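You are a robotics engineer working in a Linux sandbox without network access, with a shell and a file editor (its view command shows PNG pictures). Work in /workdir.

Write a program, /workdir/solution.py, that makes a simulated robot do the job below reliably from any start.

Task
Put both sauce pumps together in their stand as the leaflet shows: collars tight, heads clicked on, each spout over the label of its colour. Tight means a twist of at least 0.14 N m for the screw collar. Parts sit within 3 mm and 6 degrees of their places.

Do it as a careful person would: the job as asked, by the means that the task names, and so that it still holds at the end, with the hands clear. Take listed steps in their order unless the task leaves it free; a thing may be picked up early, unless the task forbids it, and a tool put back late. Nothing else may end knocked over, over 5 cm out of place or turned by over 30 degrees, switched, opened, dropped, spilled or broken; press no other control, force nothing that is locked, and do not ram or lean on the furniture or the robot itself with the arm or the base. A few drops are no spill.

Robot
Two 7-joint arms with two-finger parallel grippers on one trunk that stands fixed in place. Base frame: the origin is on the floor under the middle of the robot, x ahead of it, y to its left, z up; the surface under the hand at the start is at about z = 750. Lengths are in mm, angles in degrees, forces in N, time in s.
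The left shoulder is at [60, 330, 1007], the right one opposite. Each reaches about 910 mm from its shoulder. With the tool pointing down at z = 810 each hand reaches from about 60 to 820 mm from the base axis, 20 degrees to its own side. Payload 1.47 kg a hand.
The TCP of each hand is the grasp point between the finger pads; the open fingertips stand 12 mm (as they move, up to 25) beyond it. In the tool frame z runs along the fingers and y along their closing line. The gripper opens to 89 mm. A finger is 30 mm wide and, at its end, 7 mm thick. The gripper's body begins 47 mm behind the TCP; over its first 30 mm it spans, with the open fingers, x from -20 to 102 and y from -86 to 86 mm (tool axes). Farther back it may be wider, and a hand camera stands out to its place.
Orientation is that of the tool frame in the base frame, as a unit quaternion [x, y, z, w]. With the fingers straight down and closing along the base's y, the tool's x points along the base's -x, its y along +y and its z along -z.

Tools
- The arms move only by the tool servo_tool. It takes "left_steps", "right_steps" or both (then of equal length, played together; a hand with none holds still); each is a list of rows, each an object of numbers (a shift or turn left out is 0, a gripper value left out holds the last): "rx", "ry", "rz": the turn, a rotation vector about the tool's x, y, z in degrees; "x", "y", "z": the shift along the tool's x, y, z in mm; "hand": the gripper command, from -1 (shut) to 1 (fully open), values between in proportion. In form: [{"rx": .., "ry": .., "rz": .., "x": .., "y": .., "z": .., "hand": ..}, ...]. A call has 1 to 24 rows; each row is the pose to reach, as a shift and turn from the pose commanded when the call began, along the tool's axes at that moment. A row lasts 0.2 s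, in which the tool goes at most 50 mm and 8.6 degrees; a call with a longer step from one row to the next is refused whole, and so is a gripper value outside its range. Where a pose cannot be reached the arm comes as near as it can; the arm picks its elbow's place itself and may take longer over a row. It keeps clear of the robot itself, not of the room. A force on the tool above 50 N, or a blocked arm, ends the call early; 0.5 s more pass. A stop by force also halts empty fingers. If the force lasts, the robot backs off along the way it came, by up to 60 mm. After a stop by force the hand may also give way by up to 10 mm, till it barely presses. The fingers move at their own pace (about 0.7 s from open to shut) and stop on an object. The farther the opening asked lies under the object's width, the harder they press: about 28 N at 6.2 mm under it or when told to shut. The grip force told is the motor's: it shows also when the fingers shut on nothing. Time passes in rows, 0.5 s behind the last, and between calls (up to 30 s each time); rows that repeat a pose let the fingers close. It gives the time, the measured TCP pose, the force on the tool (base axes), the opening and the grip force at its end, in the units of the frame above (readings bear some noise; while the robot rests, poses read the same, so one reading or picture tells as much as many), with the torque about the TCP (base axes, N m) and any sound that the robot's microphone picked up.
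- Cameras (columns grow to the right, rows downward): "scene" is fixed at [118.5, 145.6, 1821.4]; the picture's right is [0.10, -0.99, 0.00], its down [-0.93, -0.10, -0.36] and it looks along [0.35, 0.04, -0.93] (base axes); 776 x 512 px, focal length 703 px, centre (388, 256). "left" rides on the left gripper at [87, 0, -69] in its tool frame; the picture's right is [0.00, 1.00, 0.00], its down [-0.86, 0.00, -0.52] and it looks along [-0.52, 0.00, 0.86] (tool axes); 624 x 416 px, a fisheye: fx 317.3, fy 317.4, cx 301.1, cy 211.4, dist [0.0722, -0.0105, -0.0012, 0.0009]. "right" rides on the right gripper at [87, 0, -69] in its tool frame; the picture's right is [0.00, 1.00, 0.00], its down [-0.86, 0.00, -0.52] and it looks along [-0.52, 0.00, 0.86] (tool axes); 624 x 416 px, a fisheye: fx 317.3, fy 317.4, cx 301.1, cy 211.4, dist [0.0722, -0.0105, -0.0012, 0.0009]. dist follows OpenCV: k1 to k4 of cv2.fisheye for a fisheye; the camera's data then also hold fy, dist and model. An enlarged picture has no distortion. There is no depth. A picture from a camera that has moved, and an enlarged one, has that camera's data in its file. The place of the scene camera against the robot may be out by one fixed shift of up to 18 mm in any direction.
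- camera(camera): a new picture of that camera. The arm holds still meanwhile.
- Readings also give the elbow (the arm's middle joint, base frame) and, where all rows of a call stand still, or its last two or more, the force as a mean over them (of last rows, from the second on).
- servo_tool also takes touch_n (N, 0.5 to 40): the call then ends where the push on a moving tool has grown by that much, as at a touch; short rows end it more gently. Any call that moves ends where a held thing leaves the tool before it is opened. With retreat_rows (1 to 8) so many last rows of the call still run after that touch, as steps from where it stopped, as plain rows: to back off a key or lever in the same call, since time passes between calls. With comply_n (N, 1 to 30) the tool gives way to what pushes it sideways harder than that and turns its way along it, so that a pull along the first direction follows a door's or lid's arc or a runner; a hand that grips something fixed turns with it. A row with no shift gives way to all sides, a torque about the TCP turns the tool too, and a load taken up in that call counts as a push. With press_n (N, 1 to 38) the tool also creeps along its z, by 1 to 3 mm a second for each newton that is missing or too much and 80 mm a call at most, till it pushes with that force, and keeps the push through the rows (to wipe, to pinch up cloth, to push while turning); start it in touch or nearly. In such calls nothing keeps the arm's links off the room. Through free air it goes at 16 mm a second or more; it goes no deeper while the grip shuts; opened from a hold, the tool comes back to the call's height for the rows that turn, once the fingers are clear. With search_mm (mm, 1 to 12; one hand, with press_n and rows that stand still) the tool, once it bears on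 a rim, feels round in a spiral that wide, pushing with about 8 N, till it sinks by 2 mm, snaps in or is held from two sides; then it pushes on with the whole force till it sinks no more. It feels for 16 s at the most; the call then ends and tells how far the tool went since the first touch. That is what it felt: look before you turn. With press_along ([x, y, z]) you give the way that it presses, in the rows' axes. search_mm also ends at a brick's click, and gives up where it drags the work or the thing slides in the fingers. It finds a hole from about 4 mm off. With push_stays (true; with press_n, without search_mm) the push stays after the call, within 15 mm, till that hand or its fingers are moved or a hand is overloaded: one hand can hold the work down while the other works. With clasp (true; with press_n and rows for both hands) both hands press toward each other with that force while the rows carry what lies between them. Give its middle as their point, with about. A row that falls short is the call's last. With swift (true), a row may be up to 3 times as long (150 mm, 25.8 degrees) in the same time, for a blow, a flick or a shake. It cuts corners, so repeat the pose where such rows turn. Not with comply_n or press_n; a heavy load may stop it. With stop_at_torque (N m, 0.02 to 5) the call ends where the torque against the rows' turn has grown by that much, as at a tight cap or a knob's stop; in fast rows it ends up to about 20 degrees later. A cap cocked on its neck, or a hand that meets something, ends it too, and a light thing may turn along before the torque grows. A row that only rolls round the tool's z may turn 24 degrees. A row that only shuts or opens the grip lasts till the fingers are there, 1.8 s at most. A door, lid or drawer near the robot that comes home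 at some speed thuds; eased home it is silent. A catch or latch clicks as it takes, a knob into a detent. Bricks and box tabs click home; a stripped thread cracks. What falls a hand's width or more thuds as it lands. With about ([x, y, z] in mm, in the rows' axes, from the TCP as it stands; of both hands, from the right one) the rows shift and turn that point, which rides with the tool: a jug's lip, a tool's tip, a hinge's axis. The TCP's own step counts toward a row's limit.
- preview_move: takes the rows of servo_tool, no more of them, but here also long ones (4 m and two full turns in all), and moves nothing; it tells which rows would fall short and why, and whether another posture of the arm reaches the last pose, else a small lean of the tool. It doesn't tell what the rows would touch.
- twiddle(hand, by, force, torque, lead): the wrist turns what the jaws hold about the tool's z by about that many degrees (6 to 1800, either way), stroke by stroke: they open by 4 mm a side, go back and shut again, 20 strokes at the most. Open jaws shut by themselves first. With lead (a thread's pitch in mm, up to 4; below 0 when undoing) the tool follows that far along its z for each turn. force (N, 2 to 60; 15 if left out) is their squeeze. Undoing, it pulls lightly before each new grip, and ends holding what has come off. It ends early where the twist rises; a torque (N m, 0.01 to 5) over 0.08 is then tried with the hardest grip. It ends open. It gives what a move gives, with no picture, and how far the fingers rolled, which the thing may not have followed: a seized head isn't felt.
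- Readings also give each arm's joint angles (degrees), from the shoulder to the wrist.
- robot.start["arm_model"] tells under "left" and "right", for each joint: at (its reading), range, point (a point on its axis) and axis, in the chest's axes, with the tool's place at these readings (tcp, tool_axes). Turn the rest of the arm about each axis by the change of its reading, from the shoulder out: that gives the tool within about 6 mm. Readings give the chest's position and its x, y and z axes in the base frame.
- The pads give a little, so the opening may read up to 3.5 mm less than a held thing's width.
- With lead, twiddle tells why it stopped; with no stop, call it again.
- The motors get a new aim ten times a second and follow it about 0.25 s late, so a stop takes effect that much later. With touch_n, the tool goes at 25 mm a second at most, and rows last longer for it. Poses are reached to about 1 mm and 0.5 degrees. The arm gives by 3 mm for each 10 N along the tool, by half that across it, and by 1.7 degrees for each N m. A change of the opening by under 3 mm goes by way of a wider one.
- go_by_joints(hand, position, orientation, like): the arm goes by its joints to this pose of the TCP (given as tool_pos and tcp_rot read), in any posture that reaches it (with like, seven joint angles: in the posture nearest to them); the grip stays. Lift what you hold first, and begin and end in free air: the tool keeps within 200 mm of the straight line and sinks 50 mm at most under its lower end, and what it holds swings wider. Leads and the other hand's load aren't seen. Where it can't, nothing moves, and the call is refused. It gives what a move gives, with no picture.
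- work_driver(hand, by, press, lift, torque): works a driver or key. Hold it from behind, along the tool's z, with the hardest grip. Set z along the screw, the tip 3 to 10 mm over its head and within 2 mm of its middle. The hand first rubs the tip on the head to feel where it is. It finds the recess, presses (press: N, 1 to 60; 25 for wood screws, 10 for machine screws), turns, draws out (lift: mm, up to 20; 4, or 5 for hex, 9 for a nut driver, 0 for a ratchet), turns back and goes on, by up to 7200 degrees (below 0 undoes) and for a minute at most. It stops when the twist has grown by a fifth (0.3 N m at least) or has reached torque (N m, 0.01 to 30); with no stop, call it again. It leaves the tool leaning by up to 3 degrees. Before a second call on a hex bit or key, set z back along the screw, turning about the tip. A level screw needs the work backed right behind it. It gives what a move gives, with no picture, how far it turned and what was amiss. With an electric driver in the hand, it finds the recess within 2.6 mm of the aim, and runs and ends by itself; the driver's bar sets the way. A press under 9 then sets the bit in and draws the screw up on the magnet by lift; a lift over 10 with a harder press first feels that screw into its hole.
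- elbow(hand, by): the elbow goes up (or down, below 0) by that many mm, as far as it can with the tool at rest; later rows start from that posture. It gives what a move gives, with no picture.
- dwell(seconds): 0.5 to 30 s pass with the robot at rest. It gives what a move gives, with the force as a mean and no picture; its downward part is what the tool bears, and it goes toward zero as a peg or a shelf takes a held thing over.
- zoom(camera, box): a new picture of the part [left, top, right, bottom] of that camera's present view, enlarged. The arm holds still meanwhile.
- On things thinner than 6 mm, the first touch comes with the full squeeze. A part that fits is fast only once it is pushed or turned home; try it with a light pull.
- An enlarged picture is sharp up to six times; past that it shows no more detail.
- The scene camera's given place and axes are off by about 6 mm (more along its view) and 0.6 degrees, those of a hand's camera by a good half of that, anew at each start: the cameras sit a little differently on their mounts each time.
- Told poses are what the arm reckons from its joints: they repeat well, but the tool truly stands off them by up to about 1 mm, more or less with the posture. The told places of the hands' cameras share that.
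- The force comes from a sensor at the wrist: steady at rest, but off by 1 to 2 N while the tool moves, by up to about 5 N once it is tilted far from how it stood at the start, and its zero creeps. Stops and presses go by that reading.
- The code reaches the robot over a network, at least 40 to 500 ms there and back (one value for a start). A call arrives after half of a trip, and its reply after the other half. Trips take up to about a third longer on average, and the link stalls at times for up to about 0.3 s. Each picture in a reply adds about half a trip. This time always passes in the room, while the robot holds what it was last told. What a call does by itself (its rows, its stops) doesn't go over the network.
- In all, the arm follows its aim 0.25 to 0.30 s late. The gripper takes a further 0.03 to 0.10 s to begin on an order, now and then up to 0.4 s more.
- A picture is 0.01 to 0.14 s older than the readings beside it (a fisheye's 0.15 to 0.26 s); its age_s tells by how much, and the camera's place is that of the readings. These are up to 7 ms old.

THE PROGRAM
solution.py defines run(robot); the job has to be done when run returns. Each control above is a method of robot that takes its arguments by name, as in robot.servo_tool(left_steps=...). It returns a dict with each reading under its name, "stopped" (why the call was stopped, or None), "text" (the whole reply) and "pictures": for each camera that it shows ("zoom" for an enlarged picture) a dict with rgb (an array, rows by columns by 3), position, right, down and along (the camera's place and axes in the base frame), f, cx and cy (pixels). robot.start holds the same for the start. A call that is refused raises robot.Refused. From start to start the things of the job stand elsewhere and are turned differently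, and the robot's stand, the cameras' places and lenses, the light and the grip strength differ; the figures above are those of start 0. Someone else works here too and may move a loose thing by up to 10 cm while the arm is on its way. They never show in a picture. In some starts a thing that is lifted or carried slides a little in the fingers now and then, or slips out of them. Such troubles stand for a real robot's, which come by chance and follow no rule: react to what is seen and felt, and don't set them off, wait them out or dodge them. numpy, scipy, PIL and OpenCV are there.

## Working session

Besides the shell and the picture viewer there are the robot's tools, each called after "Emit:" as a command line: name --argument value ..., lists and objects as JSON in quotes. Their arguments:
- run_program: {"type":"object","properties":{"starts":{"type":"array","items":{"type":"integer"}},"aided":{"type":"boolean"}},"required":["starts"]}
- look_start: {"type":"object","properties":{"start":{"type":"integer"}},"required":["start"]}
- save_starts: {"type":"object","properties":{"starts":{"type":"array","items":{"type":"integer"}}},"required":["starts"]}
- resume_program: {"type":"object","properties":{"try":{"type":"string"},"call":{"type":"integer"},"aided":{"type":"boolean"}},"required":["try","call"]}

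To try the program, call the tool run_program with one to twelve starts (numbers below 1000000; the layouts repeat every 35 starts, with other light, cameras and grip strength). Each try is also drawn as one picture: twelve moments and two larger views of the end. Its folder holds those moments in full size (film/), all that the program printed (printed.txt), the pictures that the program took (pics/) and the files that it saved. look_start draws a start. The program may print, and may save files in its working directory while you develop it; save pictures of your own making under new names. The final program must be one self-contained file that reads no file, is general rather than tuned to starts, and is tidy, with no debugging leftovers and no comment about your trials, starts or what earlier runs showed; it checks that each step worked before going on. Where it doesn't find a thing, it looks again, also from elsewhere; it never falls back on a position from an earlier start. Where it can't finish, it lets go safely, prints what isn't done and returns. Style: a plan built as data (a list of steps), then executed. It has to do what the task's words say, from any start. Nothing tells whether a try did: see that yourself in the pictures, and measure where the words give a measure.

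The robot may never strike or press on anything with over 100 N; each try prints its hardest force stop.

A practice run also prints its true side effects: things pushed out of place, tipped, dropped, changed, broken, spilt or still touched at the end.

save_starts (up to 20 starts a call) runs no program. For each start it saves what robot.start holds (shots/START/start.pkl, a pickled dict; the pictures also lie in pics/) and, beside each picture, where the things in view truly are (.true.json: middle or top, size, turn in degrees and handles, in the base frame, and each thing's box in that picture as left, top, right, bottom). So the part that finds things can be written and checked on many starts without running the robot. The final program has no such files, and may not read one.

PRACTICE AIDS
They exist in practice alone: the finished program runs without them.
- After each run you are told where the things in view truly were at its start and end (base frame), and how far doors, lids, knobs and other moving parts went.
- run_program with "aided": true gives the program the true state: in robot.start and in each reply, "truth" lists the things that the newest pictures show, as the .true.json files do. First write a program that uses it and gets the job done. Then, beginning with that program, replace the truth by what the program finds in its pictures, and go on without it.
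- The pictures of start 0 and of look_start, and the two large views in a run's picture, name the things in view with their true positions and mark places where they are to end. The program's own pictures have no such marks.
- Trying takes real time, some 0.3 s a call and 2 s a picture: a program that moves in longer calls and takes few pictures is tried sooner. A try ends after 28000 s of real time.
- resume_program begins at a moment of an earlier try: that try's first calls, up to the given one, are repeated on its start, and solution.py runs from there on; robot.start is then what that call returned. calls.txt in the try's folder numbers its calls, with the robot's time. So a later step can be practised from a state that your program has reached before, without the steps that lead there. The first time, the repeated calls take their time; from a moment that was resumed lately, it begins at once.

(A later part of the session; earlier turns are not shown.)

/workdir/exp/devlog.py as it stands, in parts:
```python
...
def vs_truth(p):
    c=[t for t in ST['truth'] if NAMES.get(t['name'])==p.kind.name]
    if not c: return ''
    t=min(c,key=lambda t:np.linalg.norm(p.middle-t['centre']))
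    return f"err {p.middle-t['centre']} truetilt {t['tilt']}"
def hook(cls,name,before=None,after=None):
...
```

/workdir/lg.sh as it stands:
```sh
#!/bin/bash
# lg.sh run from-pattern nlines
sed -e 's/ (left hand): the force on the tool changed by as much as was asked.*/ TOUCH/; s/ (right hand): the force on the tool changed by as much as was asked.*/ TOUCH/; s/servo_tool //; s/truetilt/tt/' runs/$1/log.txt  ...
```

```bash
cd /workdir && ./lg.sh 021_start16 "FORCED DROP plunger" 75 | grep -vE "weigh|sq 2|held " | cut -c1-170; echo; ./lg.sh 021_start17 "FORCED DROP jar" 70 | grep -vE "weigh|sq 2|held " | cut -c1-170
```

```text
 932 #448 FORCED DROP plunger [469.3 146.6 916.7]
 937 #451 !! While trying to fit the plunger of the red pump: the plunger slipped out of the fingers.
 937 #451 look_round [469. 147.1 993.8]
 976 #473 fit80 v92 closer plunger b=1.55>2.03 at [414.4 309.9 758. ] tilt 95 err [ 0.4 -0.1 -0. ] tt 95
 976 #473 scene3 5 views: gh:2.2 col:2.0 col:1.8 plu:2.7 rh:2.8 plu:2.0(t95) missing {}
 976 #473 pick plunger [ 460. -368.9 783.4] t0 cost 0.4 right tilt 0 yaw 90 tip [ 0. 0. 52.] w10.0
 989 #478 fit81 v93 plunger b=2.70 d=[-0.1 0.3 0. ] r=[ 0.2 -0. 0. ] tilt 0.2 err [-0.1 0.5 -0.6] tt 0
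 995 #481 fit82 v94 plunger b=2.61 d=[-0.1 0.1 -0.1] r=[0.1 0. 0. ] tilt 0.3 err [-0.2 0.5 -0.7] tt 0
 1005 #486 insert plunger red [537. 148.1 836.8]
 1012 #488 FORCED DROP plunger [572.7 104.9 922. ]
 1014 #489 . [572.2 104.7 998.7] F [ 0.7 0.1 -0.7] gap 19.6 ['heard: thud']
 1017 #491 !! While trying to fit the plunger of the red pump: the plunger slipped out of the fingers.
 1017 #491 look_round [572.2 104.7 998.8]
 1064 #516 fit83 v101 closer plunger b=1.46>2.18 at [587.5 43. 757.6] tilt 95 err [ 0.5 -0. -0.4] tt 95
 1064 #516 scene4 5 views: gh:2.2 col:2.0 col:1.8 rh:2.8 plu:2.0(t95) plu:2.2(t95) missing {}
 1064 #516 pick plunger [587.5 43. 757.6] t95 cost 12.3 left tilt 5 yaw -76 tip [-2. 0. 45.] w10.0
 1080 #522 fit84 v102 plunger b=2.33 d=[0.2 0.1 0.2] r=[ 0.5 0.1 -0.1] tilt 95.3 err [ 0.7 0.1 -0.2] tt 95
 1086 #525 fit85 v103 plunger b=2.33 d=[ 0.1 -0.2 0.5] r=[ 0.2 0.1 -0. ] tilt 95.5 err [ 0.8 -0.1 0.3] tt 95
 1096 #530 set_down [565.8 431.5 768.6] tilt 92
 1114 #538 . [543.5 471.6 789.7] F [-0.2 0.8 0.9] gap 9.9 ['stopped in row 8 : TOUCH']
 1114 #538 let_go foot [566.5 432.4 768.4]
 1119 #542 fit87 v105 plunger b=2.00 d=[-1.1 0.5 0. ] r=[-1.4 -0.8 -0.5] tilt 93.6 err [-0.8 1.2 1.2] tt 95
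 1119 #542 pick plunger [548.2 462.2 767.2] t94 cost 10.4 left tilt 49 yaw -60 tip [ 4.9 -0. 49.4] w10.0
 1134 #547 fit88 v106 plunger b=2.10 d=[ 0.5 -0.3 0.3] r=[-0.6 -0.3 -0. ] tilt 94.3 err [-0.3 0.9 1.5] tt 95
 1142 #550 fit89 v107 plunger b=1.90 d=[0.1 0.2 0.2] r=[-0.6 -0.4 0. ] tilt 95.0 err [-0.2 1.1 1.7] tt 95
 1151 #555 set_down [548.8 460.9 758. ] tilt 0
 1166 #561 . [537.9 481.6 824.3] F [-0.2 0.9 0.6] gap 9.9 ['stopped in row 8 : TOUCH']
 1166 #561 let_go foot [549.6 461. 758.3]
 1170 #565 fit91 v109 plunger b=1.86 d=[ 0.1 -0.4 0. ] r=[ 0.1 -0.2 0. ] tilt 0.2 err [0.7 0.6 0.2] tt 0
 1170 #565 pick plunger [549.7 460.6 792.2] t0 cost 3.3 left tilt 0 yaw -15 tip [-7.8 -7.8 52. ] w10.0
 1182 #570 fit92 v110 plunger b=2.29 d=[ 0.1 -0.4 -0.1] r=[-0.1 -0. -0. ] tilt 0.2 err [0.8 0.2 0.2] tt 0
 1188 #573 fit93 v111 plunger b=2.30 d=[ 0. -0. 0.2] r=[-0. 0. -0.] tilt 0.2 err [0.8 0.2 0.3] tt 0
 1198 #578 insert plunger red [536.7 147.8 836.8]
 1207 #583 fit95 v112 barrel b=3.27 d=[ 0. 0.5 -0. ] r=[-0. -0. -0.] tilt 0.5 err [-0.1 0.7 -0.2] tt 0
 1213 #587 fit97 v113 barrel b=3.11 d=[-0. -0.1 0.1] r=[-0. -0. -0.1] tilt 0.5 err [-0.1 0.6 -0.1] tt 0
 1220 #589 . [537.1 136.9 914.1] F [-0.5 0.7 0.7] gap 9.9 ['stopped in row 16 : TOUCH']
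 1220 #589 let_go foot [537. 148.5 837.4]
 1225 #593 fit98 v114 plunger b=2.44 d=[ 0.1 -0. -0. ] r=[0.1 0.1 0. ] tilt 0.1 err [-0.3 -0.7 -0.1] tt 0
 1225 #593 install plunger red misfit [ 0.1 -0. -0. 0.1 0.1 -0. ]
 1225 #593 == fit the plunger of the green pump
 1225 #593 !! While trying to fit the plunger of the green pump: no plunger is in sight that can be taken.
 1326 #647 scene5 17 views: gh:2.3 col:2.0 col:1.7 rh:2.1 plu:1.8(t95) missing {}
 1326 #647 !! While trying to fit the plunger of the green pump: no plunger is in sight that can be taken.
 1426 #699 scene6 17 views: gh:2.4 col:2.2 col:1.8 rh:2.2 plu:1.8(t96) missing {}
 1426 #699 !! While trying to fit the plunger of the green pump: no plunger is in sight that can be taken.
 1537 #754 scene7 18 views: gh:2.3 col:2.0 col:1.9 rh:2.3 plu:1.8(t95) missing {}
 1537 #754 !! While trying to fit the plunger of the green pump: no plunger is in sight that can be taken.
 1555 #756 !! Not done: fit the plunger of the green pump; fit the collar of the red pump; tighten the collar of the red pump; fit the collar of the green pump; tighten t

 206 #81 FORCED DROP jar [506.7 284.2 848.3]
 207 #82 . [508.4 275.1 924.4] F [ 0.3 -0.5 -0.2] gap 62.1 ['heard: thud']
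 210 #84 !! While trying to fit the jar of the red pump: the jar slipped out of the fingers.
 213 #86 look_round [508.4 275.1 924.3]
 249 #108 fit4 v29 closer jar b=2.30>2.02 at [488.6 251.6 794.2] tilt 0 err [-0.4 -0.4 0.2] tt 0
 249 #108 scene2 5 views: rh:2.6 lid:2.5 bal:2.5 gh:2.4 bal:2.4 lid:2.4 col:2.1 col:2.1 plu:1.9 bar:1.9 bar:1.9 plu:1.8 jar:1.8(t9) spr:3.0 spr:3.9 jar:2.0 missing {}
 249 #108 pick jar [488.6 251.6 794.2] t0 cost 0.6 left tilt 0 yaw -22 tip [-0. -0. 54.] w52.0
 257 #112 fit5 v30 jar b=3.07 d=[-0.6 -0.1 -0.9] r=[-0.4 0.1 -0. ] tilt 0.0 err [-1. -0.5 -0.7] tt 0
 262 #115 fit6 v31 jar b=2.91 d=[-0. 0.1 -0.3] r=[ 0. 0. -0.] tilt 0.1 err [-1. -0.4 -0.9] tt 0
 271 #120 insert jar red [596.6 171.7 758. ]
 276 #124 fit8 v32 stand b=2.39 d=[ 0. -0.2 -0.2] r=[ 0.1 -0. -0. ] tilt 0.1 err [-0.2 -0.6 -0.2] tt 0
 281 #128 fit10 v33 stand b=2.25 d=[-0.1 0. -0.2] r=[ 0.1 0.1 -0. ] tilt 0.1 err [-0.3 -0.5 -0.2] tt 0
 288 #130 . [596.7 171.9 833.4] F [-0.4 -0.2 0.2] gap 52.0 ['stopped in row 17 : TOUCH']
 288 #130 let_go foot [596.4 171.6 758.1]
 292 #134 fit11 v34 jar b=2.59 d=[ 0.1 0.1 -0.7] r=[-0. -0.1 -0.2] tilt 0.1 err [-0.5 -0.3 -0.6] tt 0
 292 #134 install jar red misfit [-0.1 -0.1 -0.6 0.1 0. -0.4]
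 292 #134 == fit the jar of the green pump
 292 #134 pick jar [736.1 413.1 797.4] t9 cost 9.4 left tilt 6 yaw 6 tip [ 1.3 44.7 75.2] w2.5
 300 #139 fit12 v35 jar b=2.78 d=[-0.5 0.1 -1. ] r=[ 0.6 -0.2 -0. ] tilt 9.1 err [-0.4 0.2 -0.5] tt 9
 305 #142 fit13 v36 jar b=2.64 d=[ 0. -0.1 0.1] r=[-0.1 0. 0. ] tilt 9.1 err [-0.4 0.1 -0.4] tt 9
 314 #147 set_down [449.8 171.7 750. ] tilt 0
 317 #149 FORCED DROP jar [714. 364.3 888.6]
 318 #150 . [715.9 407.1 987.7] F [-0.2 0. -0.2] gap 12.9 ['heard: thud']
 333 #158 let_go foot [450. 171.4 744.3]
 337 #162 fit15 v38 jar b=0.03 d=[ 0.3 -0.2 -0.1] r=[-0.7 0.2 0.3] tilt 0.7 err [-146.8 -0.8 -14.1] tt 0
 337 #162 !! While trying to fit the jar of the green pump: the jar is not where it was thought to be.
 341 #164 look_round [450. 171.4 788. ]
 381 #186 fit16 v45 closer jar b=1.05>1.27 at [582.9 184.7 797.2] tilt 16 err [-14.1 12.7 -4.8] tt 0
 381 #186 scene3 5 views: rh:2.6 lid:2.5 bal:2.5 gh:2.4 lid:2.4 col:2.1 col:2.1 bar:1.9 bar:1.9 plu:1.8 spr:3.9 bal:2.3 plu:1.8 spr:1.4 jar:1.3(t16) missing {}
 381 #186 !! While trying to fit the jar of the green pump: no jar is in sight that can be taken.
 474 #235 scene4 16 views: rh:2.3 lid:2.2 bal:2.3 gh:2.5 lid:2.3 col:2.0 col:1.9 bar:2.0 bar:1.9 plu:1.6 spr:1.4 bal:1.7 plu:1.8 spr:1.4 jar:1.0(t17) missing {}
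 474 #235 !! While trying to fit the jar of the green pump: no jar is in sight that can be taken.
 593 #294 fit17 v80 closer jar b=0.83>0.17 at [ 861.8 -424.5 799.3] tilt 14 err [ 264.8 -596.5 -2.7] tt 0
 614 #304 fit18 v82 closer jar b=0.71>2.05 at [853.6 156.9 773.9] tilt 42 err [ 96.6 -228.1 -7.1] tt 83
 658 #312 fit19 v84 closer jar b=2.20>2.50 at [756.6 385.5 781.1] tilt 97 err [-0.4 0.5 0.1] tt 83
 658 #312 scene5 17 views: rh:2.5 lid:2.0 bal:2.4 gh:2.4 lid:2.3 col:2.1 col:1.9 bar:2.0 bar:1.9 plu:1.6 spr:1.4 bal:2.1 plu:1.9 spr:1.4 jar:2.5(t97) missing {}
 658 #312 pick jar [756.6 385.5 781.1] t97 cost 15.5 left tilt 52 yaw -3 tip [ 5.7 44.8 82.8] w2.5
 671 #318 fit20 v85 jar b=2.12 d=[ 0.2 0.2 -0.6] r=[0.4 0.1 0.1] tilt 96.4 err [-0.2 0.8 -0.5] tt 83
 678 #321 fit21 v86 jar b=2.29 d=[ 0.4 0. -0.2] r=[ 0.2 -0.2 0.1] tilt 96.7 err [ 0.2 0.8 -0.8] tt 83
 686 #326 set_down [449.8 171.7 750. ] tilt 0
 703 #334 let_go foot [450.3 170.7 743.9]
 707 #338 fit24 v88 jar b=0.15 d=[-2.2 5.1 0.6] r=[6.2 0.7 0.4] tilt 6.2 err [-149. 3.8 -13.8] tt 0
 707 #338 !! While trying to fit the jar of the green pump: the jar is not where it was thought to be.
 710 #340 look_round [450.3 170.7 787.6]
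 748 #362 fit25 v95 closer jar b=0.85>1.33 at [582.4 184.8 796.8] tilt 16 err [-14.6 12.8 -5.2] tt 0
 769 #368 fit26 v97 closer jar b=0.61>0.21 at [484. 356. 795.5] tilt 12 err [-113. 184. -6.5] tt 0
 783 #374 fit27 v99 closer jar b=0.91>0.85 at [593.7 62.6 773.1] tilt 90 err [ -3.3 -109.4 -28.9] tt 0
 815 #380 fit28 v101 closer jar b=0.71>0.00 at [582. 190. 776.] tilt 92 err [-15. 18. -26.] tt 0
 831 #386 fit29 v103 closer jar b=1.19>0.95 at [582. 97.2 830.5] tilt 97 err [-15. -74.8 28.5] tt 0
 860 #392 fit30 v105 closer jar b=1.13>1.34 at [596.6 151.3 822.9] tilt 89 err [ -0.4 -20.7 20.9] tt 0
 860 #392 scene6 5 views: rh:2.5 lid:2.0 bal:2.4 gh:2.4 lid:2.3 col:2.1 col:1.9 bar:2.0 bar:1.9 plu:1.6 spr:1.4 bal:2.3 plu:1.8 spr:1.3 jar:1.3(t89) missing {}
 860 #392 !! While trying to fit the jar of the green pump: no jar is in sight that can be taken.
 950 #441 scene7 16 views: rh:2.5 lid:2.2 bal:2.2 gh:2.4 lid:2.3 col:2.0 col:1.9 bar:1.7 bar:1.8 plu:1.6 spr:1.4 bal:1.7 plu:1.9 spr:1.4 jar:1.3(t90) missing {}
 950 #441 !! While trying to fit the jar of the green pump: no jar is in sight that can be taken.
 961 #443 !! Not done: fit the jar of the green pump; fit the lid of the red pump; fit the lid of the green pump; fit the barrel of the red pump; fit the barrel of the gr
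```

```bash
cd /workdir && ./lg.sh 021_start17 "pick jar \[756" 9 | cut -c1-170;./lg.sh 021_start17 "pick jar \[736" 5 | cut -c1-170; echo; ./lg.sh 021_start33 "FORCED DROP jar" 62 | grep -vE "weigh|held " | cut -c1-150
```

```text
 658 #312 pick jar [756.6 385.5 781.1] t97 cost 15.5 left tilt 52 yaw -3 tip [ 5.7 44.8 82.8] w2.5
 671 #318 fit20 v85 jar b=2.12 d=[ 0.2 0.2 -0.6] r=[0.4 0.1 0.1] tilt 96.4 err [-0.2 0.8 -0.5] tt 83
 678 #321 fit21 v86 jar b=2.29 d=[ 0.4 0. -0.2] r=[ 0.2 -0.2 0.1] tilt 96.7 err [ 0.2 0.8 -0.8] tt 83
 685 #325 weigh [0. 0. 0.] 0.0 gap 0.0
 686 #326 gap 0.0 sq 22.6
 686 #326 set_down [449.8 171.7 750. ] tilt 0
 698 #332 fit22 v87 held jar b=0.27 d=[-0.9 -1.1 -0.9] r=[-0.3 0.6 -0.6] tilt 0.4 err [-147.8 -0.3 15.9] tt 0
 698 #332 fit23 v87 held jar b=0.45 d=[ 0.9 -0.2 -0.2] r=[-0.2 -0.7 0.7] tilt 10.8 err [-151.1 -6.6 2.4] tt 0
 703 #334 let_go foot [450.3 170.7 743.9]
 707 #338 fit24 v88 jar b=0.15 d=[-2.2 5.1 0.6] r=[6.2 0.7 0.4] tilt 6.2 err [-149. 3.8 -13.8] tt 0
 292 #134 pick jar [736.1 413.1 797.4] t9 cost 9.4 left tilt 6 yaw 6 tip [ 1.3 44.7 75.2] w2.5
 300 #139 fit12 v35 jar b=2.78 d=[-0.5 0.1 -1. ] r=[ 0.6 -0.2 -0. ] tilt 9.1 err [-0.4 0.2 -0.5] tt 9
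 305 #142 fit13 v36 jar b=2.64 d=[ 0. -0.1 0.1] r=[-0.1 0. 0. ] tilt 9.1 err [-0.4 0.1 -0.4] tt 9
 312 #146 weigh [-0.2 -0.5 -1. ] 1.1 gap 2.8
 314 #147 gap 2.8 sq 25.1
 314 #147 set_down [449.8 171.7 750. ] tilt 0

 376 #154 FORCED DROP jar [563.7 305.4 890.1]
 378 #155 . [563.7 305.2 966.4] F [ 0.1 -0.3 0.2] gap 62.1 ['heard: thud']
 381 #157 !! While trying to fit the jar of the green pump: the jar slipped out of the fingers.
 383 #159 look_round [563.7 305.2 966.4]
 418 #181 fit12 v48 closer jar b=0.80>1.13 at [604.2 175.3 795.8] tilt 30 err [ 0.2 23.3 -6.2] tt 0
 447 #187 fit13 v50 closer jar b=0.64>0.95 at [620.6 173.2 800.9] tilt 1 err [16.6 21.2 -1.1] tt 0
 480 #193 fit14 v52 closer jar b=2.45>2.01 at [558.6 424.8 783.6] tilt 90 err [-0.4 -0.2 -0.4] tt 90
 480 #193 scene3 5 views: gh:2.7 bar:2.7 bal:2.6 bal:2.6 lid:2.5 col:2.2 col:2.2 spr:2.0 spr:1.9 plu:2.0(t95) plu:1.6 bar:1.8(t88) rh:2.6 lid:2.4 jar:
 480 #193 pick jar [558.6 424.8 783.6] t90 cost 13.8 left tilt 45 yaw -135 tip [ 7.8 -44.7 80.7] w2.5
 489 #198 fit15 v53 jar b=1.67 d=[ 0. -0.2 0. ] r=[ 1.8 -0. 0. ] tilt 90.8 err [-0.4 -0.4 -0.3] tt 90
 496 #201 fit16 v54 jar b=1.33 d=[-0.5 -0.5 0.3] r=[-0.1 -0.1 -0. ] tilt 90.8 err [-0.9 -0.9 -0.1] tt 90
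 504 #206 gap 0.0 sq 20.3
 504 #206 set_down [568.5 472. 758. ] tilt 0
 520 #214 let_go foot [568. 471.9 751.8]
 524 #218 fit19 v56 jar b=0.07 d=[0. 0.1 0. ] r=[-0.2 -0.1 -0.3] tilt 0.3 err [-2. 40. 11.8] tt 90
 524 #218 !! While trying to fit the jar of the green pump: the jar is not where it was thought to be.
 526 #220 look_round [568. 471.9 795.7]
 567 #242 fit20 v63 closer jar b=2.34>1.97 at [570.2 432.5 783.6] tilt 90 err [ 0.2 0.5 -0.4] tt 90
 567 #242 scene4 5 views: gh:2.7 bar:2.7 bal:2.6 bal:2.6 col:2.2 col:2.2 spr:2.0 spr:1.9 plu:2.0(t95) plu:1.6 bar:1.8(t88) rh:2.6 lid:2.7 lid:2.1 jar:
 567 #242 pick jar [570.2 432.5 783.6] t90 cost 24.1 left tilt 1 yaw -54 tip [-8. -0. 44.] w88.0
 598 #246 fit21 v64 jar b=2.72 d=[-0.1 0.5 -0.9] r=[ 0.8 -0.2 -0.1] tilt 89.6 err [ 0.1 0.9 -1.3] tt 90
 603 #249 fit22 v65 jar b=2.72 d=[ 0. 0.2 -0.4] r=[ 0.4 -0.1 -0.1] tilt 89.3 err [ 0.1 1.2 -1.7] tt 90
 613 #254 gap 88.1 sq 24.5
 613 #254 set_down [500.5 313.9 776. ] tilt 90
 625 #261 . [478.2 351.2 796.5] F [-0.1 -0.4 0.7] gap 88.1 ['stopped in row 7 : TOUCH']
 625 #261 let_go foot [501.1 314.3 776.1]
 629 #265 fit24 v67 jar b=2.73 d=[-0.3 0.4 -0.6] r=[ 0.1 -0.4 0.4] tilt 90.1 err [-1.4 0.6 -1.1] tt 90
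 629 #265 pick jar [478.6 352.6 774.9] t90 cost 15.8 left tilt 45 yaw -60 tip [ 5.7 -44.8 82.8] w2.5
 640 #271 fit25 v68 jar b=2.50 d=[0.9 0. 0.2] r=[-0.1 0.4 -0. ] tilt 90.0 err [-0.5 0.6 -0.8] tt 90
 646 #274 fit26 v69 jar b=2.57 d=[ 0.1 -0.2 -0.2] r=[-0. 0.2 -0. ] tilt 89.9 err [-0.5 0.4 -1. ] tt 90
 654 #279 gap 2.7 sq 22.2
 654 #279 set_down [478.5 352. 750. ] tilt 0
 659 #281 FORCED DROP jar [480.9 316.3 864.6]
 660 #282 . [488.7 386.7 948.7] F [ 0.4 -1.1 -0.5] gap 12.8 ['heard: thud']
 677 #291 . [496.3 396.3 867.7] F [ 0.8 -0.9 -0.1] gap 0.0 ['stopped in row 9 : TOUCH']
 677 #291 let_go foot [478.1 351.5 749. ]
 681 #295 fit29 v71 jar b=1.12 d=[ 0. -0.7 0. ] r=[-0.2 -1.4 -0.9] tilt 1.4 err [-46.9 -14.2 -3.2] tt 90
 681 #295 !! While trying to fit the jar of the green pump: the jar is not where it was thought to be.
 684 #297 look_round [478.1 351.5 792.8]
 723 #323 fit30 v78 closer jar b=1.08>1.00 at [525.9 364.8 794.9] tilt 1 err [ 0.9 -0.2 -1.1] tt 90
 756 #329 fit31 v80 closer jar b=2.00>2.14 at [524.9 364.7 795.6] tilt 90 err [-0.1 -0.3 -0.4] tt 90
 756 #329 scene5 5 views: gh:2.7 bar:2.7 bal:2.6 bal:2.6 col:2.2 col:2.2 spr:2.0 plu:2.0(t95) plu:1.6 bar:1.8(t88) lid:2.7 spr:2.4 rh:2.7 lid:2.1 jar:
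 756 #329 pick jar [524.9 364.7 795.6] t90 cost 10.8 left tilt 45 yaw 173 tip [-0. -8.5 57.5] w52.0
 764 #334 fit32 v81 jar b=1.78 d=[1.4 0.6 0.3] r=[ 0.2 -0.6 -0.1] tilt 90.5 err [ 1.3 0.2 -0.1] tt 90
 769 #337 fit33 v82 jar b=1.62 d=[ 0.3 -0. 0. ] r=[0.1 0.2 0.1] tilt 90.3 err [ 1.6 0.2 -0.1] tt 90
 778 #342 gap 52.0 sq 25.0
 778 #342 set_down [568.5 472. 758. ] tilt 0
 794 #350 . [564.3 479.7 830.4] F [-1.4 -1.4 -0.2] gap 52.0 ['stopped in row 9 : TOUCH']
 794 #350 let_go foot [569.1 471.7 755.4]
 798 #354 fit36 v84 jar b=1.12 d=[-0.8 3. 6.4] r=[-1.7 -0.6 0. ] tilt 1.8 err [1.3 0.7 3.6] tt 180
 798 #354 !! While trying to fit the jar of the green pump: the jar is not where it was thought to be.
 800 #356 look_round [569.1 471.7 799.2]
```

```bash
cd /workdir && grep -E "FORCED|!!|pick |scene|closer|set_down|thud" runs/021_start45/log.txt | sed -e 's/While trying to //; s/truetilt/tt/; s/views:.*missing/ missing/' | tr -s ' ' | cut -c1-150 | sed -n '8,140p'
```

```text
 277 #146 pick lid [654.3 367.6 767. ] t0 cost 1.3 left tilt 15 yaw -78 tip [0. 6.8 7.7] w54.0
 319 #174 pick lid [609. 498.6 767.2] t1 cost 1.3 left tilt 15 yaw 129 tip [ 0. -6.8 7.7] w54.0
 331 #183 !! fit the lid of the green pump: the lid is not where it was thought to be.
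 370 #209 fit28 v47 closer lid b=2.55>3.13 at [629.4 437. 767.6] tilt 0 err [0.4 1. 0.6] tt 0
 370 #209 scene2 5 missing {}
 370 #209 pick lid [629.4 437. 767.6] t0 cost 1.4 left tilt 15 yaw -49 tip [ 0. -6.8 7.7] w54.0
 408 #235 pick barrel [ 598.7 -338.7 804.4] t0 cost 6.2 right tilt 0 yaw -70 tip [-0. 0. 94.5] w26.8
 435 #249 set_down [611.7 57.6 750. ] tilt 0
 442 #252 FORCED DROP barrel [611.4 56.5 802.4]
 446 #255 !! fit the barrel of the red pump: the barrel slipped out of the fingers.
 492 #282 fit38 v61 closer barrel b=1.50>2.06 at [627.8 126. 767. ] tilt 87 err [0.8 1. 1. ] tt 87
 492 #282 scene3 5 missing {}
 492 #282 pick barrel [791.7 -75.1 812.6] t0 cost 9.3 right tilt 30 yaw 33 tip [ 1. -0. 98.3] w26.8
 514 #294 !! fit the barrel of the red pump: the fingers did not close well on the barrel.
 539 #314 scene4 5 missing {}
 539 #314 pick barrel [792.9 -75.3 811.9] t2 cost 9.7 right tilt 29 yaw -144 tip [ 1. 0. 98.3] w26.8
 568 #325 !! fit the barrel of the red pump: the fingers did not close well on the barrel.
 620 #352 fit43 v77 closer spring b=1.51>1.95 at [ 629.7 -136.5 783.7] tilt 1 err [ 0.7 -1.5 -5.3] tt 0
 620 #352 scene5 5 missing {}
 620 #352 pick barrel [793.8 -75.7 811.2] t1 cost 9.8 right tilt 30 yaw -7 tip [ 4.4 -4.4 101.3] w26.8
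 643 #364 set_down [536.7 252.6 750. ] tilt 0
 660 #375 pick barrel [537.7 253.4 803.2] t1 cost 1.1 left tilt 15 yaw -91 tip [ 0.4 0.3 98.1] w26.8
 692 #392 FORCED DROP barrel [692. 166.4 905.2]
 696 #395 !! fit the barrel of the red pump: the barrel slipped out of the fingers.
 739 #419 fit50 v90 closer collar b=1.25>1.03 at [759.3 -64.3 775.5] tilt 0 err [234.3 160.7 13.5] tt 14
 756 #426 fit51 v92 closer barrel b=0.81>1.40 at [767.5 151.7 816.3] tilt 43 err [140.5 27.7 50.3] tt 87
 781 #432 fit52 v94 closer barrel b=0.64>1.49 at [741.1 211.6 811. ] tilt 27 err [114.1 87.6 45. ] tt 87
 814 #438 fit53 v96 closer barrel b=2.41>0.00 at [728.8 218.1 781.5] tilt 105 err [101.8 94.1 15.5] tt 87
 826 #444 fit54 v98 closer barrel b=1.89>1.80 at [727.4 208.8 777.2] tilt 73 err [100.4 84.8 11.2] tt 87
 836 #450 fit55 v100 closer collar b=1.56>1.41 at [552.9 368.3 770.1] tilt 85 err [ 27.9 593.3 8.1] tt 14
 846 #456 fit56 v102 closer collar b=1.56>1.39 at [552.5 378.8 768.9] tilt 86 err [ 27.5 603.8 6.9] tt 14
 867 #462 fit57 v104 closer collar b=2.04>1.82 at [755.5 152.3 810.3] tilt 18 err [230.5 377.3 48.3] tt 14
 880 #468 fit58 v106 closer collar b=0.83>1.38 at [738.4 250.5 806.7] tilt 29 err [213.4 475.5 44.7] tt 14
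 895 #474 fit59 v108 closer barrel b=0.89>1.21 at [732. 233.3 837.9] tilt 178 err [105. 109.3 71.9] tt 87
 922 #480 fit60 v110 closer collar b=0.81>0.20 at [741.6 179.8 871.2] tilt 92 err [216.6 404.8 109.2] tt 14
 936 #486 fit61 v112 closer collar b=0.75>1.41 at [736.9 159.7 862.7] tilt 116 err [211.9 384.7 100.7] tt 14
 954 #492 fit62 v114 closer collar b=1.21>0.16 at [770.9 265. 873.1] tilt 88 err [245.9 490. 111.1] tt 14
 968 #498 fit63 v116 closer collar b=0.96>0.66 at [778.1 258.5 879.7] tilt 109 err [253.1 483.5 117.7] tt 14
 968 #498 scene6 5 missing {'collar': 1}
 968 #498 pick barrel [627.8 125.5 766.6] t87 cost 24.0 left tilt 3 yaw -103 tip [ 8. -0. 9.] w26.8
 994 #511 set_down [551.7 244.7 763.4] tilt 87
 999 #514 FORCED DROP barrel [551.6 245.1 817. ]
 1003 #517 !! fit the barrel of the red pump: the barrel slipped out of the fingers.
 1046 #548 fit66 v125 closer ball b=1.84>2.80 at [645.4 99.7 757.4] tilt 0 err [1.4 0.7 0.4] tt 119
 1057 #556 fit67 v127 closer barrel b=1.84>2.35 at [545.2 290.3 766.8] tilt 87 err [0.2 1.3 0.8] tt 87
 1074 #566 fit68 v129 closer collar b=1.43>0.24 at [709.8 96.5 774.4] tilt 92 err [184.8 321.5 12.4] tt 14
 1087 #574 fit69 v131 closer collar b=0.83>0.19 at [525.8 437.1 771.2] tilt 69 err [ 0.8 662.1 9.2] tt 14
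 1103 #581 fit70 v133 closer collar b=1.47>2.30 at [767.3 144.7 801.3] tilt 35 err [242.3 369.7 39.3] tt 14
 1117 #587 fit71 v135 closer collar b=0.80>1.35 at [738.5 252.5 808.9] tilt 28 err [213.5 477.5 46.9] tt 14
 1133 #593 fit72 v137 closer collar b=1.31>1.12 at [696.3 113.3 865.7] tilt 70 err [171.3 338.3 103.7] tt 14
 1149 #599 fit73 v139 closer collar b=0.85>0.21 at [698.3 159.9 872.9] tilt 63 err [173.3 384.9 110.9] tt 14
 1167 #605 fit74 v141 closer collar b=1.08>1.15 at [746.4 215. 866.3] tilt 66 err [221.4 440. 104.3] tt 14
 1183 #611 fit75 v143 closer collar b=0.82>0.88 at [742.2 193.6 871.9] tilt 62 err [217.2 418.6 109.9] tt 14
 1183 #611 scene7 5 missing {'collar': 1}
 1183 #611 pick barrel [545.2 290.3 766.8] t87 cost 11.5 left tilt 42 yaw 108 tip [-2.1 -0. 48.6] w26.8
 1207 #624 set_down [641.7 372.6 758. ] tilt 0
 1224 #636 pick barrel [644. 373.2 811.5] t0 cost 1.3 left tilt 15 yaw -106 tip [-0.4 0.4 98.1] w26.8
 1272 #666 pick barrel [732.1 233.1 837.2] t177 cost 28.0 left tilt 57 yaw -18 tip [ 0. 12.4 14.5] w26.8
 1288 #675 !! fit the barrel of the green pump: the barrel is not where it was thought to be.
 1330 #703 fit89 v161 closer barrel b=2.13>0.00 at [719.5 177.4 770.2] tilt 87 err [-16.5 32.4 -48.8] tt 0
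 1348 #713 fit90 v163 closer collar b=0.96>1.12 at [759.8 -64.6 766.9] tilt 5 err [234.8 160.4 4.9] tt 14
 1368 #723 fit91 v165 closer barrel b=1.06>0.00 at [741.6 193.4 770.1] tilt 87 err [ 5.6 48.4 -48.9] tt 0
 1388 #730 fit92 v167 closer barrel b=1.81>2.04 at [751.3 143.4 809.2] tilt 16 err [15.3 -1.6 -9.8] tt 0
 1407 #739 fit93 v169 closer collar b=0.94>0.99 at [759.6 -64.6 766.9] tilt 0 err [234.6 160.4 4.9] tt 14
 1421 #747 fit94 v171 closer collar b=0.70>0.15 at [593.4 334.5 772.9] tilt 89 err [ 68.4 559.5 10.9] tt 14
 1438 #754 fit95 v173 closer collar b=1.04>1.50 at [823.4 239. 812.5] tilt 49 err [298.4 464. 50.5] tt 14
 1454 #760 fit96 v175 closer collar b=1.04>1.18 at [782.9 106.8 823.3] tilt 61 err [257.9 331.8 61.3] tt 14
 1474 #766 fit97 v177 closer collar b=1.15>1.07 at [731.1 133.8 864.2] tilt 115 err [206.1 358.8 102.2] tt 14
 1488 #772 fit98 v179 closer collar b=0.74>0.22 at [680.4 169. 866.6] tilt 87 err [155.4 394. 104.6] tt 14
 1488 #772 scene8 5 missing {'collar': 1}
 1488 #772 !! fit the barrel of the green pump: no barrel is in sight that can be taken.
 1590 #836 fit99 v198 closer collar b=1.98>1.67 at [ 525. -226. 756.7] tilt 10 err [ 0. -1. -5.3] tt 14
 1604 #842 fit100 v200 closer collar b=1.11>1.09 at [758.6 -65.1 772. ] tilt 1 err [233.6 159.9 10. ] tt 14
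 1622 #848 fit101 v202 closer collar b=1.12>1.12 at [758.6 -64.8 772.1] tilt 2 err [233.6 160.2 10.1] tt 14
 1638 #854 fit102 v204 closer collar b=1.01>1.10 at [ 758.5 -155.3 772.3] tilt 1 err [233.5 69.7 10.3] tt 14
 1656 #861 fit103 v206 closer collar b=1.19>0.19 at [807.7 201.5 822.9] tilt 93 err [282.7 426.5 60.9] tt 14
 1671 #867 fit104 v208 closer collar b=1.07>1.80 at [778.7 239.5 806.4] tilt 163 err [253.7 464.5 44.4] tt 14
 1690 #873 fit105 v210 closer collar b=0.96>1.59 at [738.1 176.8 867.7] tilt 66 err [213.1 401.8 105.7] tt 14
 1707 #879 fit106 v212 closer collar b=0.58>0.87 at [734.3 138.9 860.4] tilt 30 err [209.3 363.9 98.4] tt 14
 1727 #885 fit107 v214 closer collar b=0.73>0.86 at [783.9 254.4 875.1] tilt 117 err [258.9 479.4 113.1] tt 14
 1743 #891 fit108 v216 closer collar b=0.66>0.82 at [762.6 258.9 862.6] tilt 106 err [237.6 483.9 100.6] tt 14
 1743 #891 scene9 17 missing {'collar': 1}
 1821 #926 fit109 v227 closer collar b=2.04>1.44 at [ 525.9 -226.1 759.4] tilt 15 err [ 0.9 -1.1 -2.6] tt 14
 1831 #932 fit110 v229 closer spring b=1.70>2.28 at [ 629.6 -136.5 786.9] tilt 1 err [ 0.6 -1.5 -2.1] tt 0
 1831 #932 scene10 26 missing {}
 1831 #932 !! fit the barrel of the green pump: no barrel is in sight that can be taken.
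 1906 #988 scene11 17 missing {}
 1906 #988 !! fit the barrel of the green pump: no barrel is in sight that can be taken.
 2018 #1047 fit111 v265 closer barrel b=1.48>1.96 at [578.4 146.7 766.1] tilt 87 err [0.4 0.7 0.1] tt 87
 2018 #1047 scene12 17 missing {}
 2018 #1047 pick barrel [578.4 146.7 766.1] t87 cost 14.3 left tilt 44 yaw 62 tip [-4.8 -1.3 51.4] w26.8
 2040 #1060 set_down [596.7 447.6 758. ] tilt 0
 2057 #1071 pick barrel [596.9 447.2 811.5] t1 cost 1.2 left tilt 14 yaw 91 tip [ 0.4 -0.3 98.1] w26.8
 2104 #1101 pick ball [645.5 99.2 756.3] t0 cost 6.7 left tilt 0 yaw -105 tip [ -2.8 -10.6 4. ] w14
 2150 #1127 . servo_tool [734.1 155.9 905.6] F [0.3 1.3 1.2] gap 28.4 ['heard: thud']
 2156 #1133 pick ball [759.2 48.6 757. ] t0 cost 9.2 left tilt 30 yaw -150 tip [9.5 5.5 9.9] w14
 2200 #1159 . servo_tool [754.1 227.8 905.7] F [0.2 1.2 1.4] gap 28.4 ['heard: thud']
 2206 #1165 pick spring [ 629.6 -135.2 785.8] t1 cost 2.6 left tilt 15 yaw 104 tip [-1.8 0.5 47.2] w18.6
 2253 #1196 pick spring [ 757.5 -240.6 784.1] t1 cost 7.5 right tilt 15 yaw 75 tip [-1.3 -1.3 47.2] w18.6
 2283 #1210 set_down [611.7 57.6 750. ] tilt 0
 2302 #1221 pick spring [611.9 57.6 784.4] t1 cost 2.5 left tilt 15 yaw -105 tip [ 0.5 -1.8 47.2] w18.6
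 2355 #1253 pick plunger [526.5 56.8 783.7] t0 cost 0.6 left tilt 15 yaw 60 tip [-1. -1.8 52.3] w10.0
 2396 #1281 pick plunger [641. -75.2 791.2] t0 cost 0.7 left tilt 15 yaw 30 tip [ 1.8 1. 52.3] w10.0
 2435 #1310 pick collar [ 526.3 -225.7 761.6] t16 cost 16.8 left tilt 8 yaw 32 tip [-1.1 -0.6 4.2] w37.2
 2608 #1356 pick collar [ 526.4 -225.6 761.7] t16 cost 1.0 left tilt 8 yaw 33 tip [-1.1 -0.6 4.2] w37.2
 2616 #1362 !! fit the collar of the green pump: the collar is not where it was thought to be.
 2659 #1388 fit183 v324 closer collar b=1.00>1.02 at [ 758.6 -155.2 772.7] tilt 1 err [ 23.6 -301.2 -95.3] tt 0
 2675 #1394 fit184 v326 closer collar b=0.92>1.12 at [758.5 -65.1 772.3] tilt 1 err [ 23.5 -211.1 -95.7] tt 0
 2690 #1400 fit185 v328 closer collar b=1.09>0.21 at [ 527.2 -219.8 771.9] tilt 69 err [-207.8 -365.8 -96.1] tt 0
 2703 #1406 fit186 v330 closer collar b=0.94>1.07 at [758.5 -65. 772.2] tilt 1 err [ 23.5 -211. -95.8] tt 0
 2703 #1406 scene13 5 missing {'collar': 1}
 2703 #1406 !! fit the collar of the green pump: no collar is in sight that can be taken.
 2808 #1472 fit187 v349 closer collar b=1.02>1.04 at [759.5 -64.5 775.4] tilt 0 err [ 24.5 -210.5 -92.6] tt 0
 2831 #1480 fit188 v351 closer collar b=1.02>0.97 at [ 758.3 -155.1 772.8] tilt 1 err [ 23.3 -301.1 -95.2] tt 0
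 2849 #1487 fit189 v353 closer collar b=1.15>0.17 at [822.4 531.1 777.1] tilt 86 err [ 87.4 385.1 -90.9] tt 0
 2868 #1497 fit190 v355 closer collar b=0.99>1.03 at [759.2 -64.4 775.4] tilt 0 err [ 24.2 -210.4 -92.6] tt 0
 2888 #1504 fit191 v357 closer collar b=1.18>1.11 at [731.3 236.3 808.9] tilt 39 err [ -3.7 90.3 -59.1] tt 0
 2899 #1510 fit192 v359 closer collar b=0.71>1.13 at [712.7 251.9 816.6] tilt 95 err [-22.3 105.9 -51.4] tt 0
 2917 #1516 fit193 v361 closer collar b=0.74>0.77 at [686.8 160.4 879.9] tilt 97 err [-48.2 14.4 11.9] tt 0
 2917 #1516 scene14 17 missing {'collar': 1}
 2999 #1556 fit194 v374 closer collar b=0.98>1.09 at [ 758.4 -155.1 772.2] tilt 1 err [ 23.4 -301.1 -95.8] tt 0
 3016 #1562 fit195 v376 closer collar b=0.93>1.18 at [758.7 -65. 772.3] tilt 1 err [ 23.7 -211. -95.7] tt 0
 3031 #1569 !! fit the collar of the green pump: the right arm fell short of its aim.
 3036 #1571 !! fit the collar of the green pump: no collar is in sight that can be taken.
 3132 #1633 fit196 v396 closer collar b=1.06>1.03 at [759. -64.3 775.5] tilt 0 err [ 24. -210.3 -92.5] tt 0
 3153 #1641 fit197 v398 closer collar b=0.94>0.99 at [ 758.4 -155.4 772.6] tilt 1 err [ 23.4 -301.4 -95.4] tt 0
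 3168 #1648 fit198 v400 closer collar b=1.55>2.03 at [821. 767.1 774.2] tilt 82 err [ 86. 621.1 -93.8] tt 0
 3168 #1648 scene15 17 missing {}
 3168 #1648 pick collar [821. 767.1 774.2] t82 cost 41.7 left tilt 55 yaw -10 tip [ 2.7 0.7 14.7] w37.2
 3175 #1652 !! fit the collar of the green pump: the collar is not where it was thought to be.
 3192 #1667 scene16 4 missing {'collar': 1}
 3192 #1667 !! fit the collar of the green pump: no collar is in sight that can be taken.
 3293 #1725 fit200 v424 closer collar b=1.08>0.94 at [758.4 -64.8 772.3] tilt 1 err [ 23.4 -210.8 -95.7] tt 0
```

```bash
cd /workdir; ls; wc -l src/*
```

```text
build.py
dev.py
devlib.py
ed.py
exp
lg.sh
mem.log
memlog.sh
mont.py
ortho0.py
pics
runs
shots
showfit.py
showrec.py
solution.py
src
src_v3
src_v4
src_v5
src_v6
start0
t_a.py
t_cal.py
t_cal2.py
t_cal3.py
t_cloud.py
t_col.py
t_col2.py
t_det.py
t_det0.py
t_det2.py
t_dist.py
t_fit1.py
t_h37.py
t_head.py
t_jar.py
t_last.py
t_lean.py
t_lid14.py
t_lyjar.py
t_m2.py
t_mat.py
t_mc.py
t_meas.py
t_mem.py
t_p2.py
t_peek.py
t_peek2.py
t_plan.py
t_plu.py
t_reach.py
t_recall.py
t_refit.py
t_scene.py
t_spr2.py
t_spring.py
t_str.py
t_take.py
t_vol.py
truth.py
v
    96 src/a_geom.py
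    82 src/b_kin.py
   213 src/c_shapes.py
   252 src/d_hand.py
   140 src/e_fit.py
    83 src/f_calib.py
   120 src/g_volume.py
   277 src/h_find.py
   182 src/i_scene.py
   264 src/j_plan.py
   521 src/k_skills.py
    63 src/l_main.py
  2293 total
```

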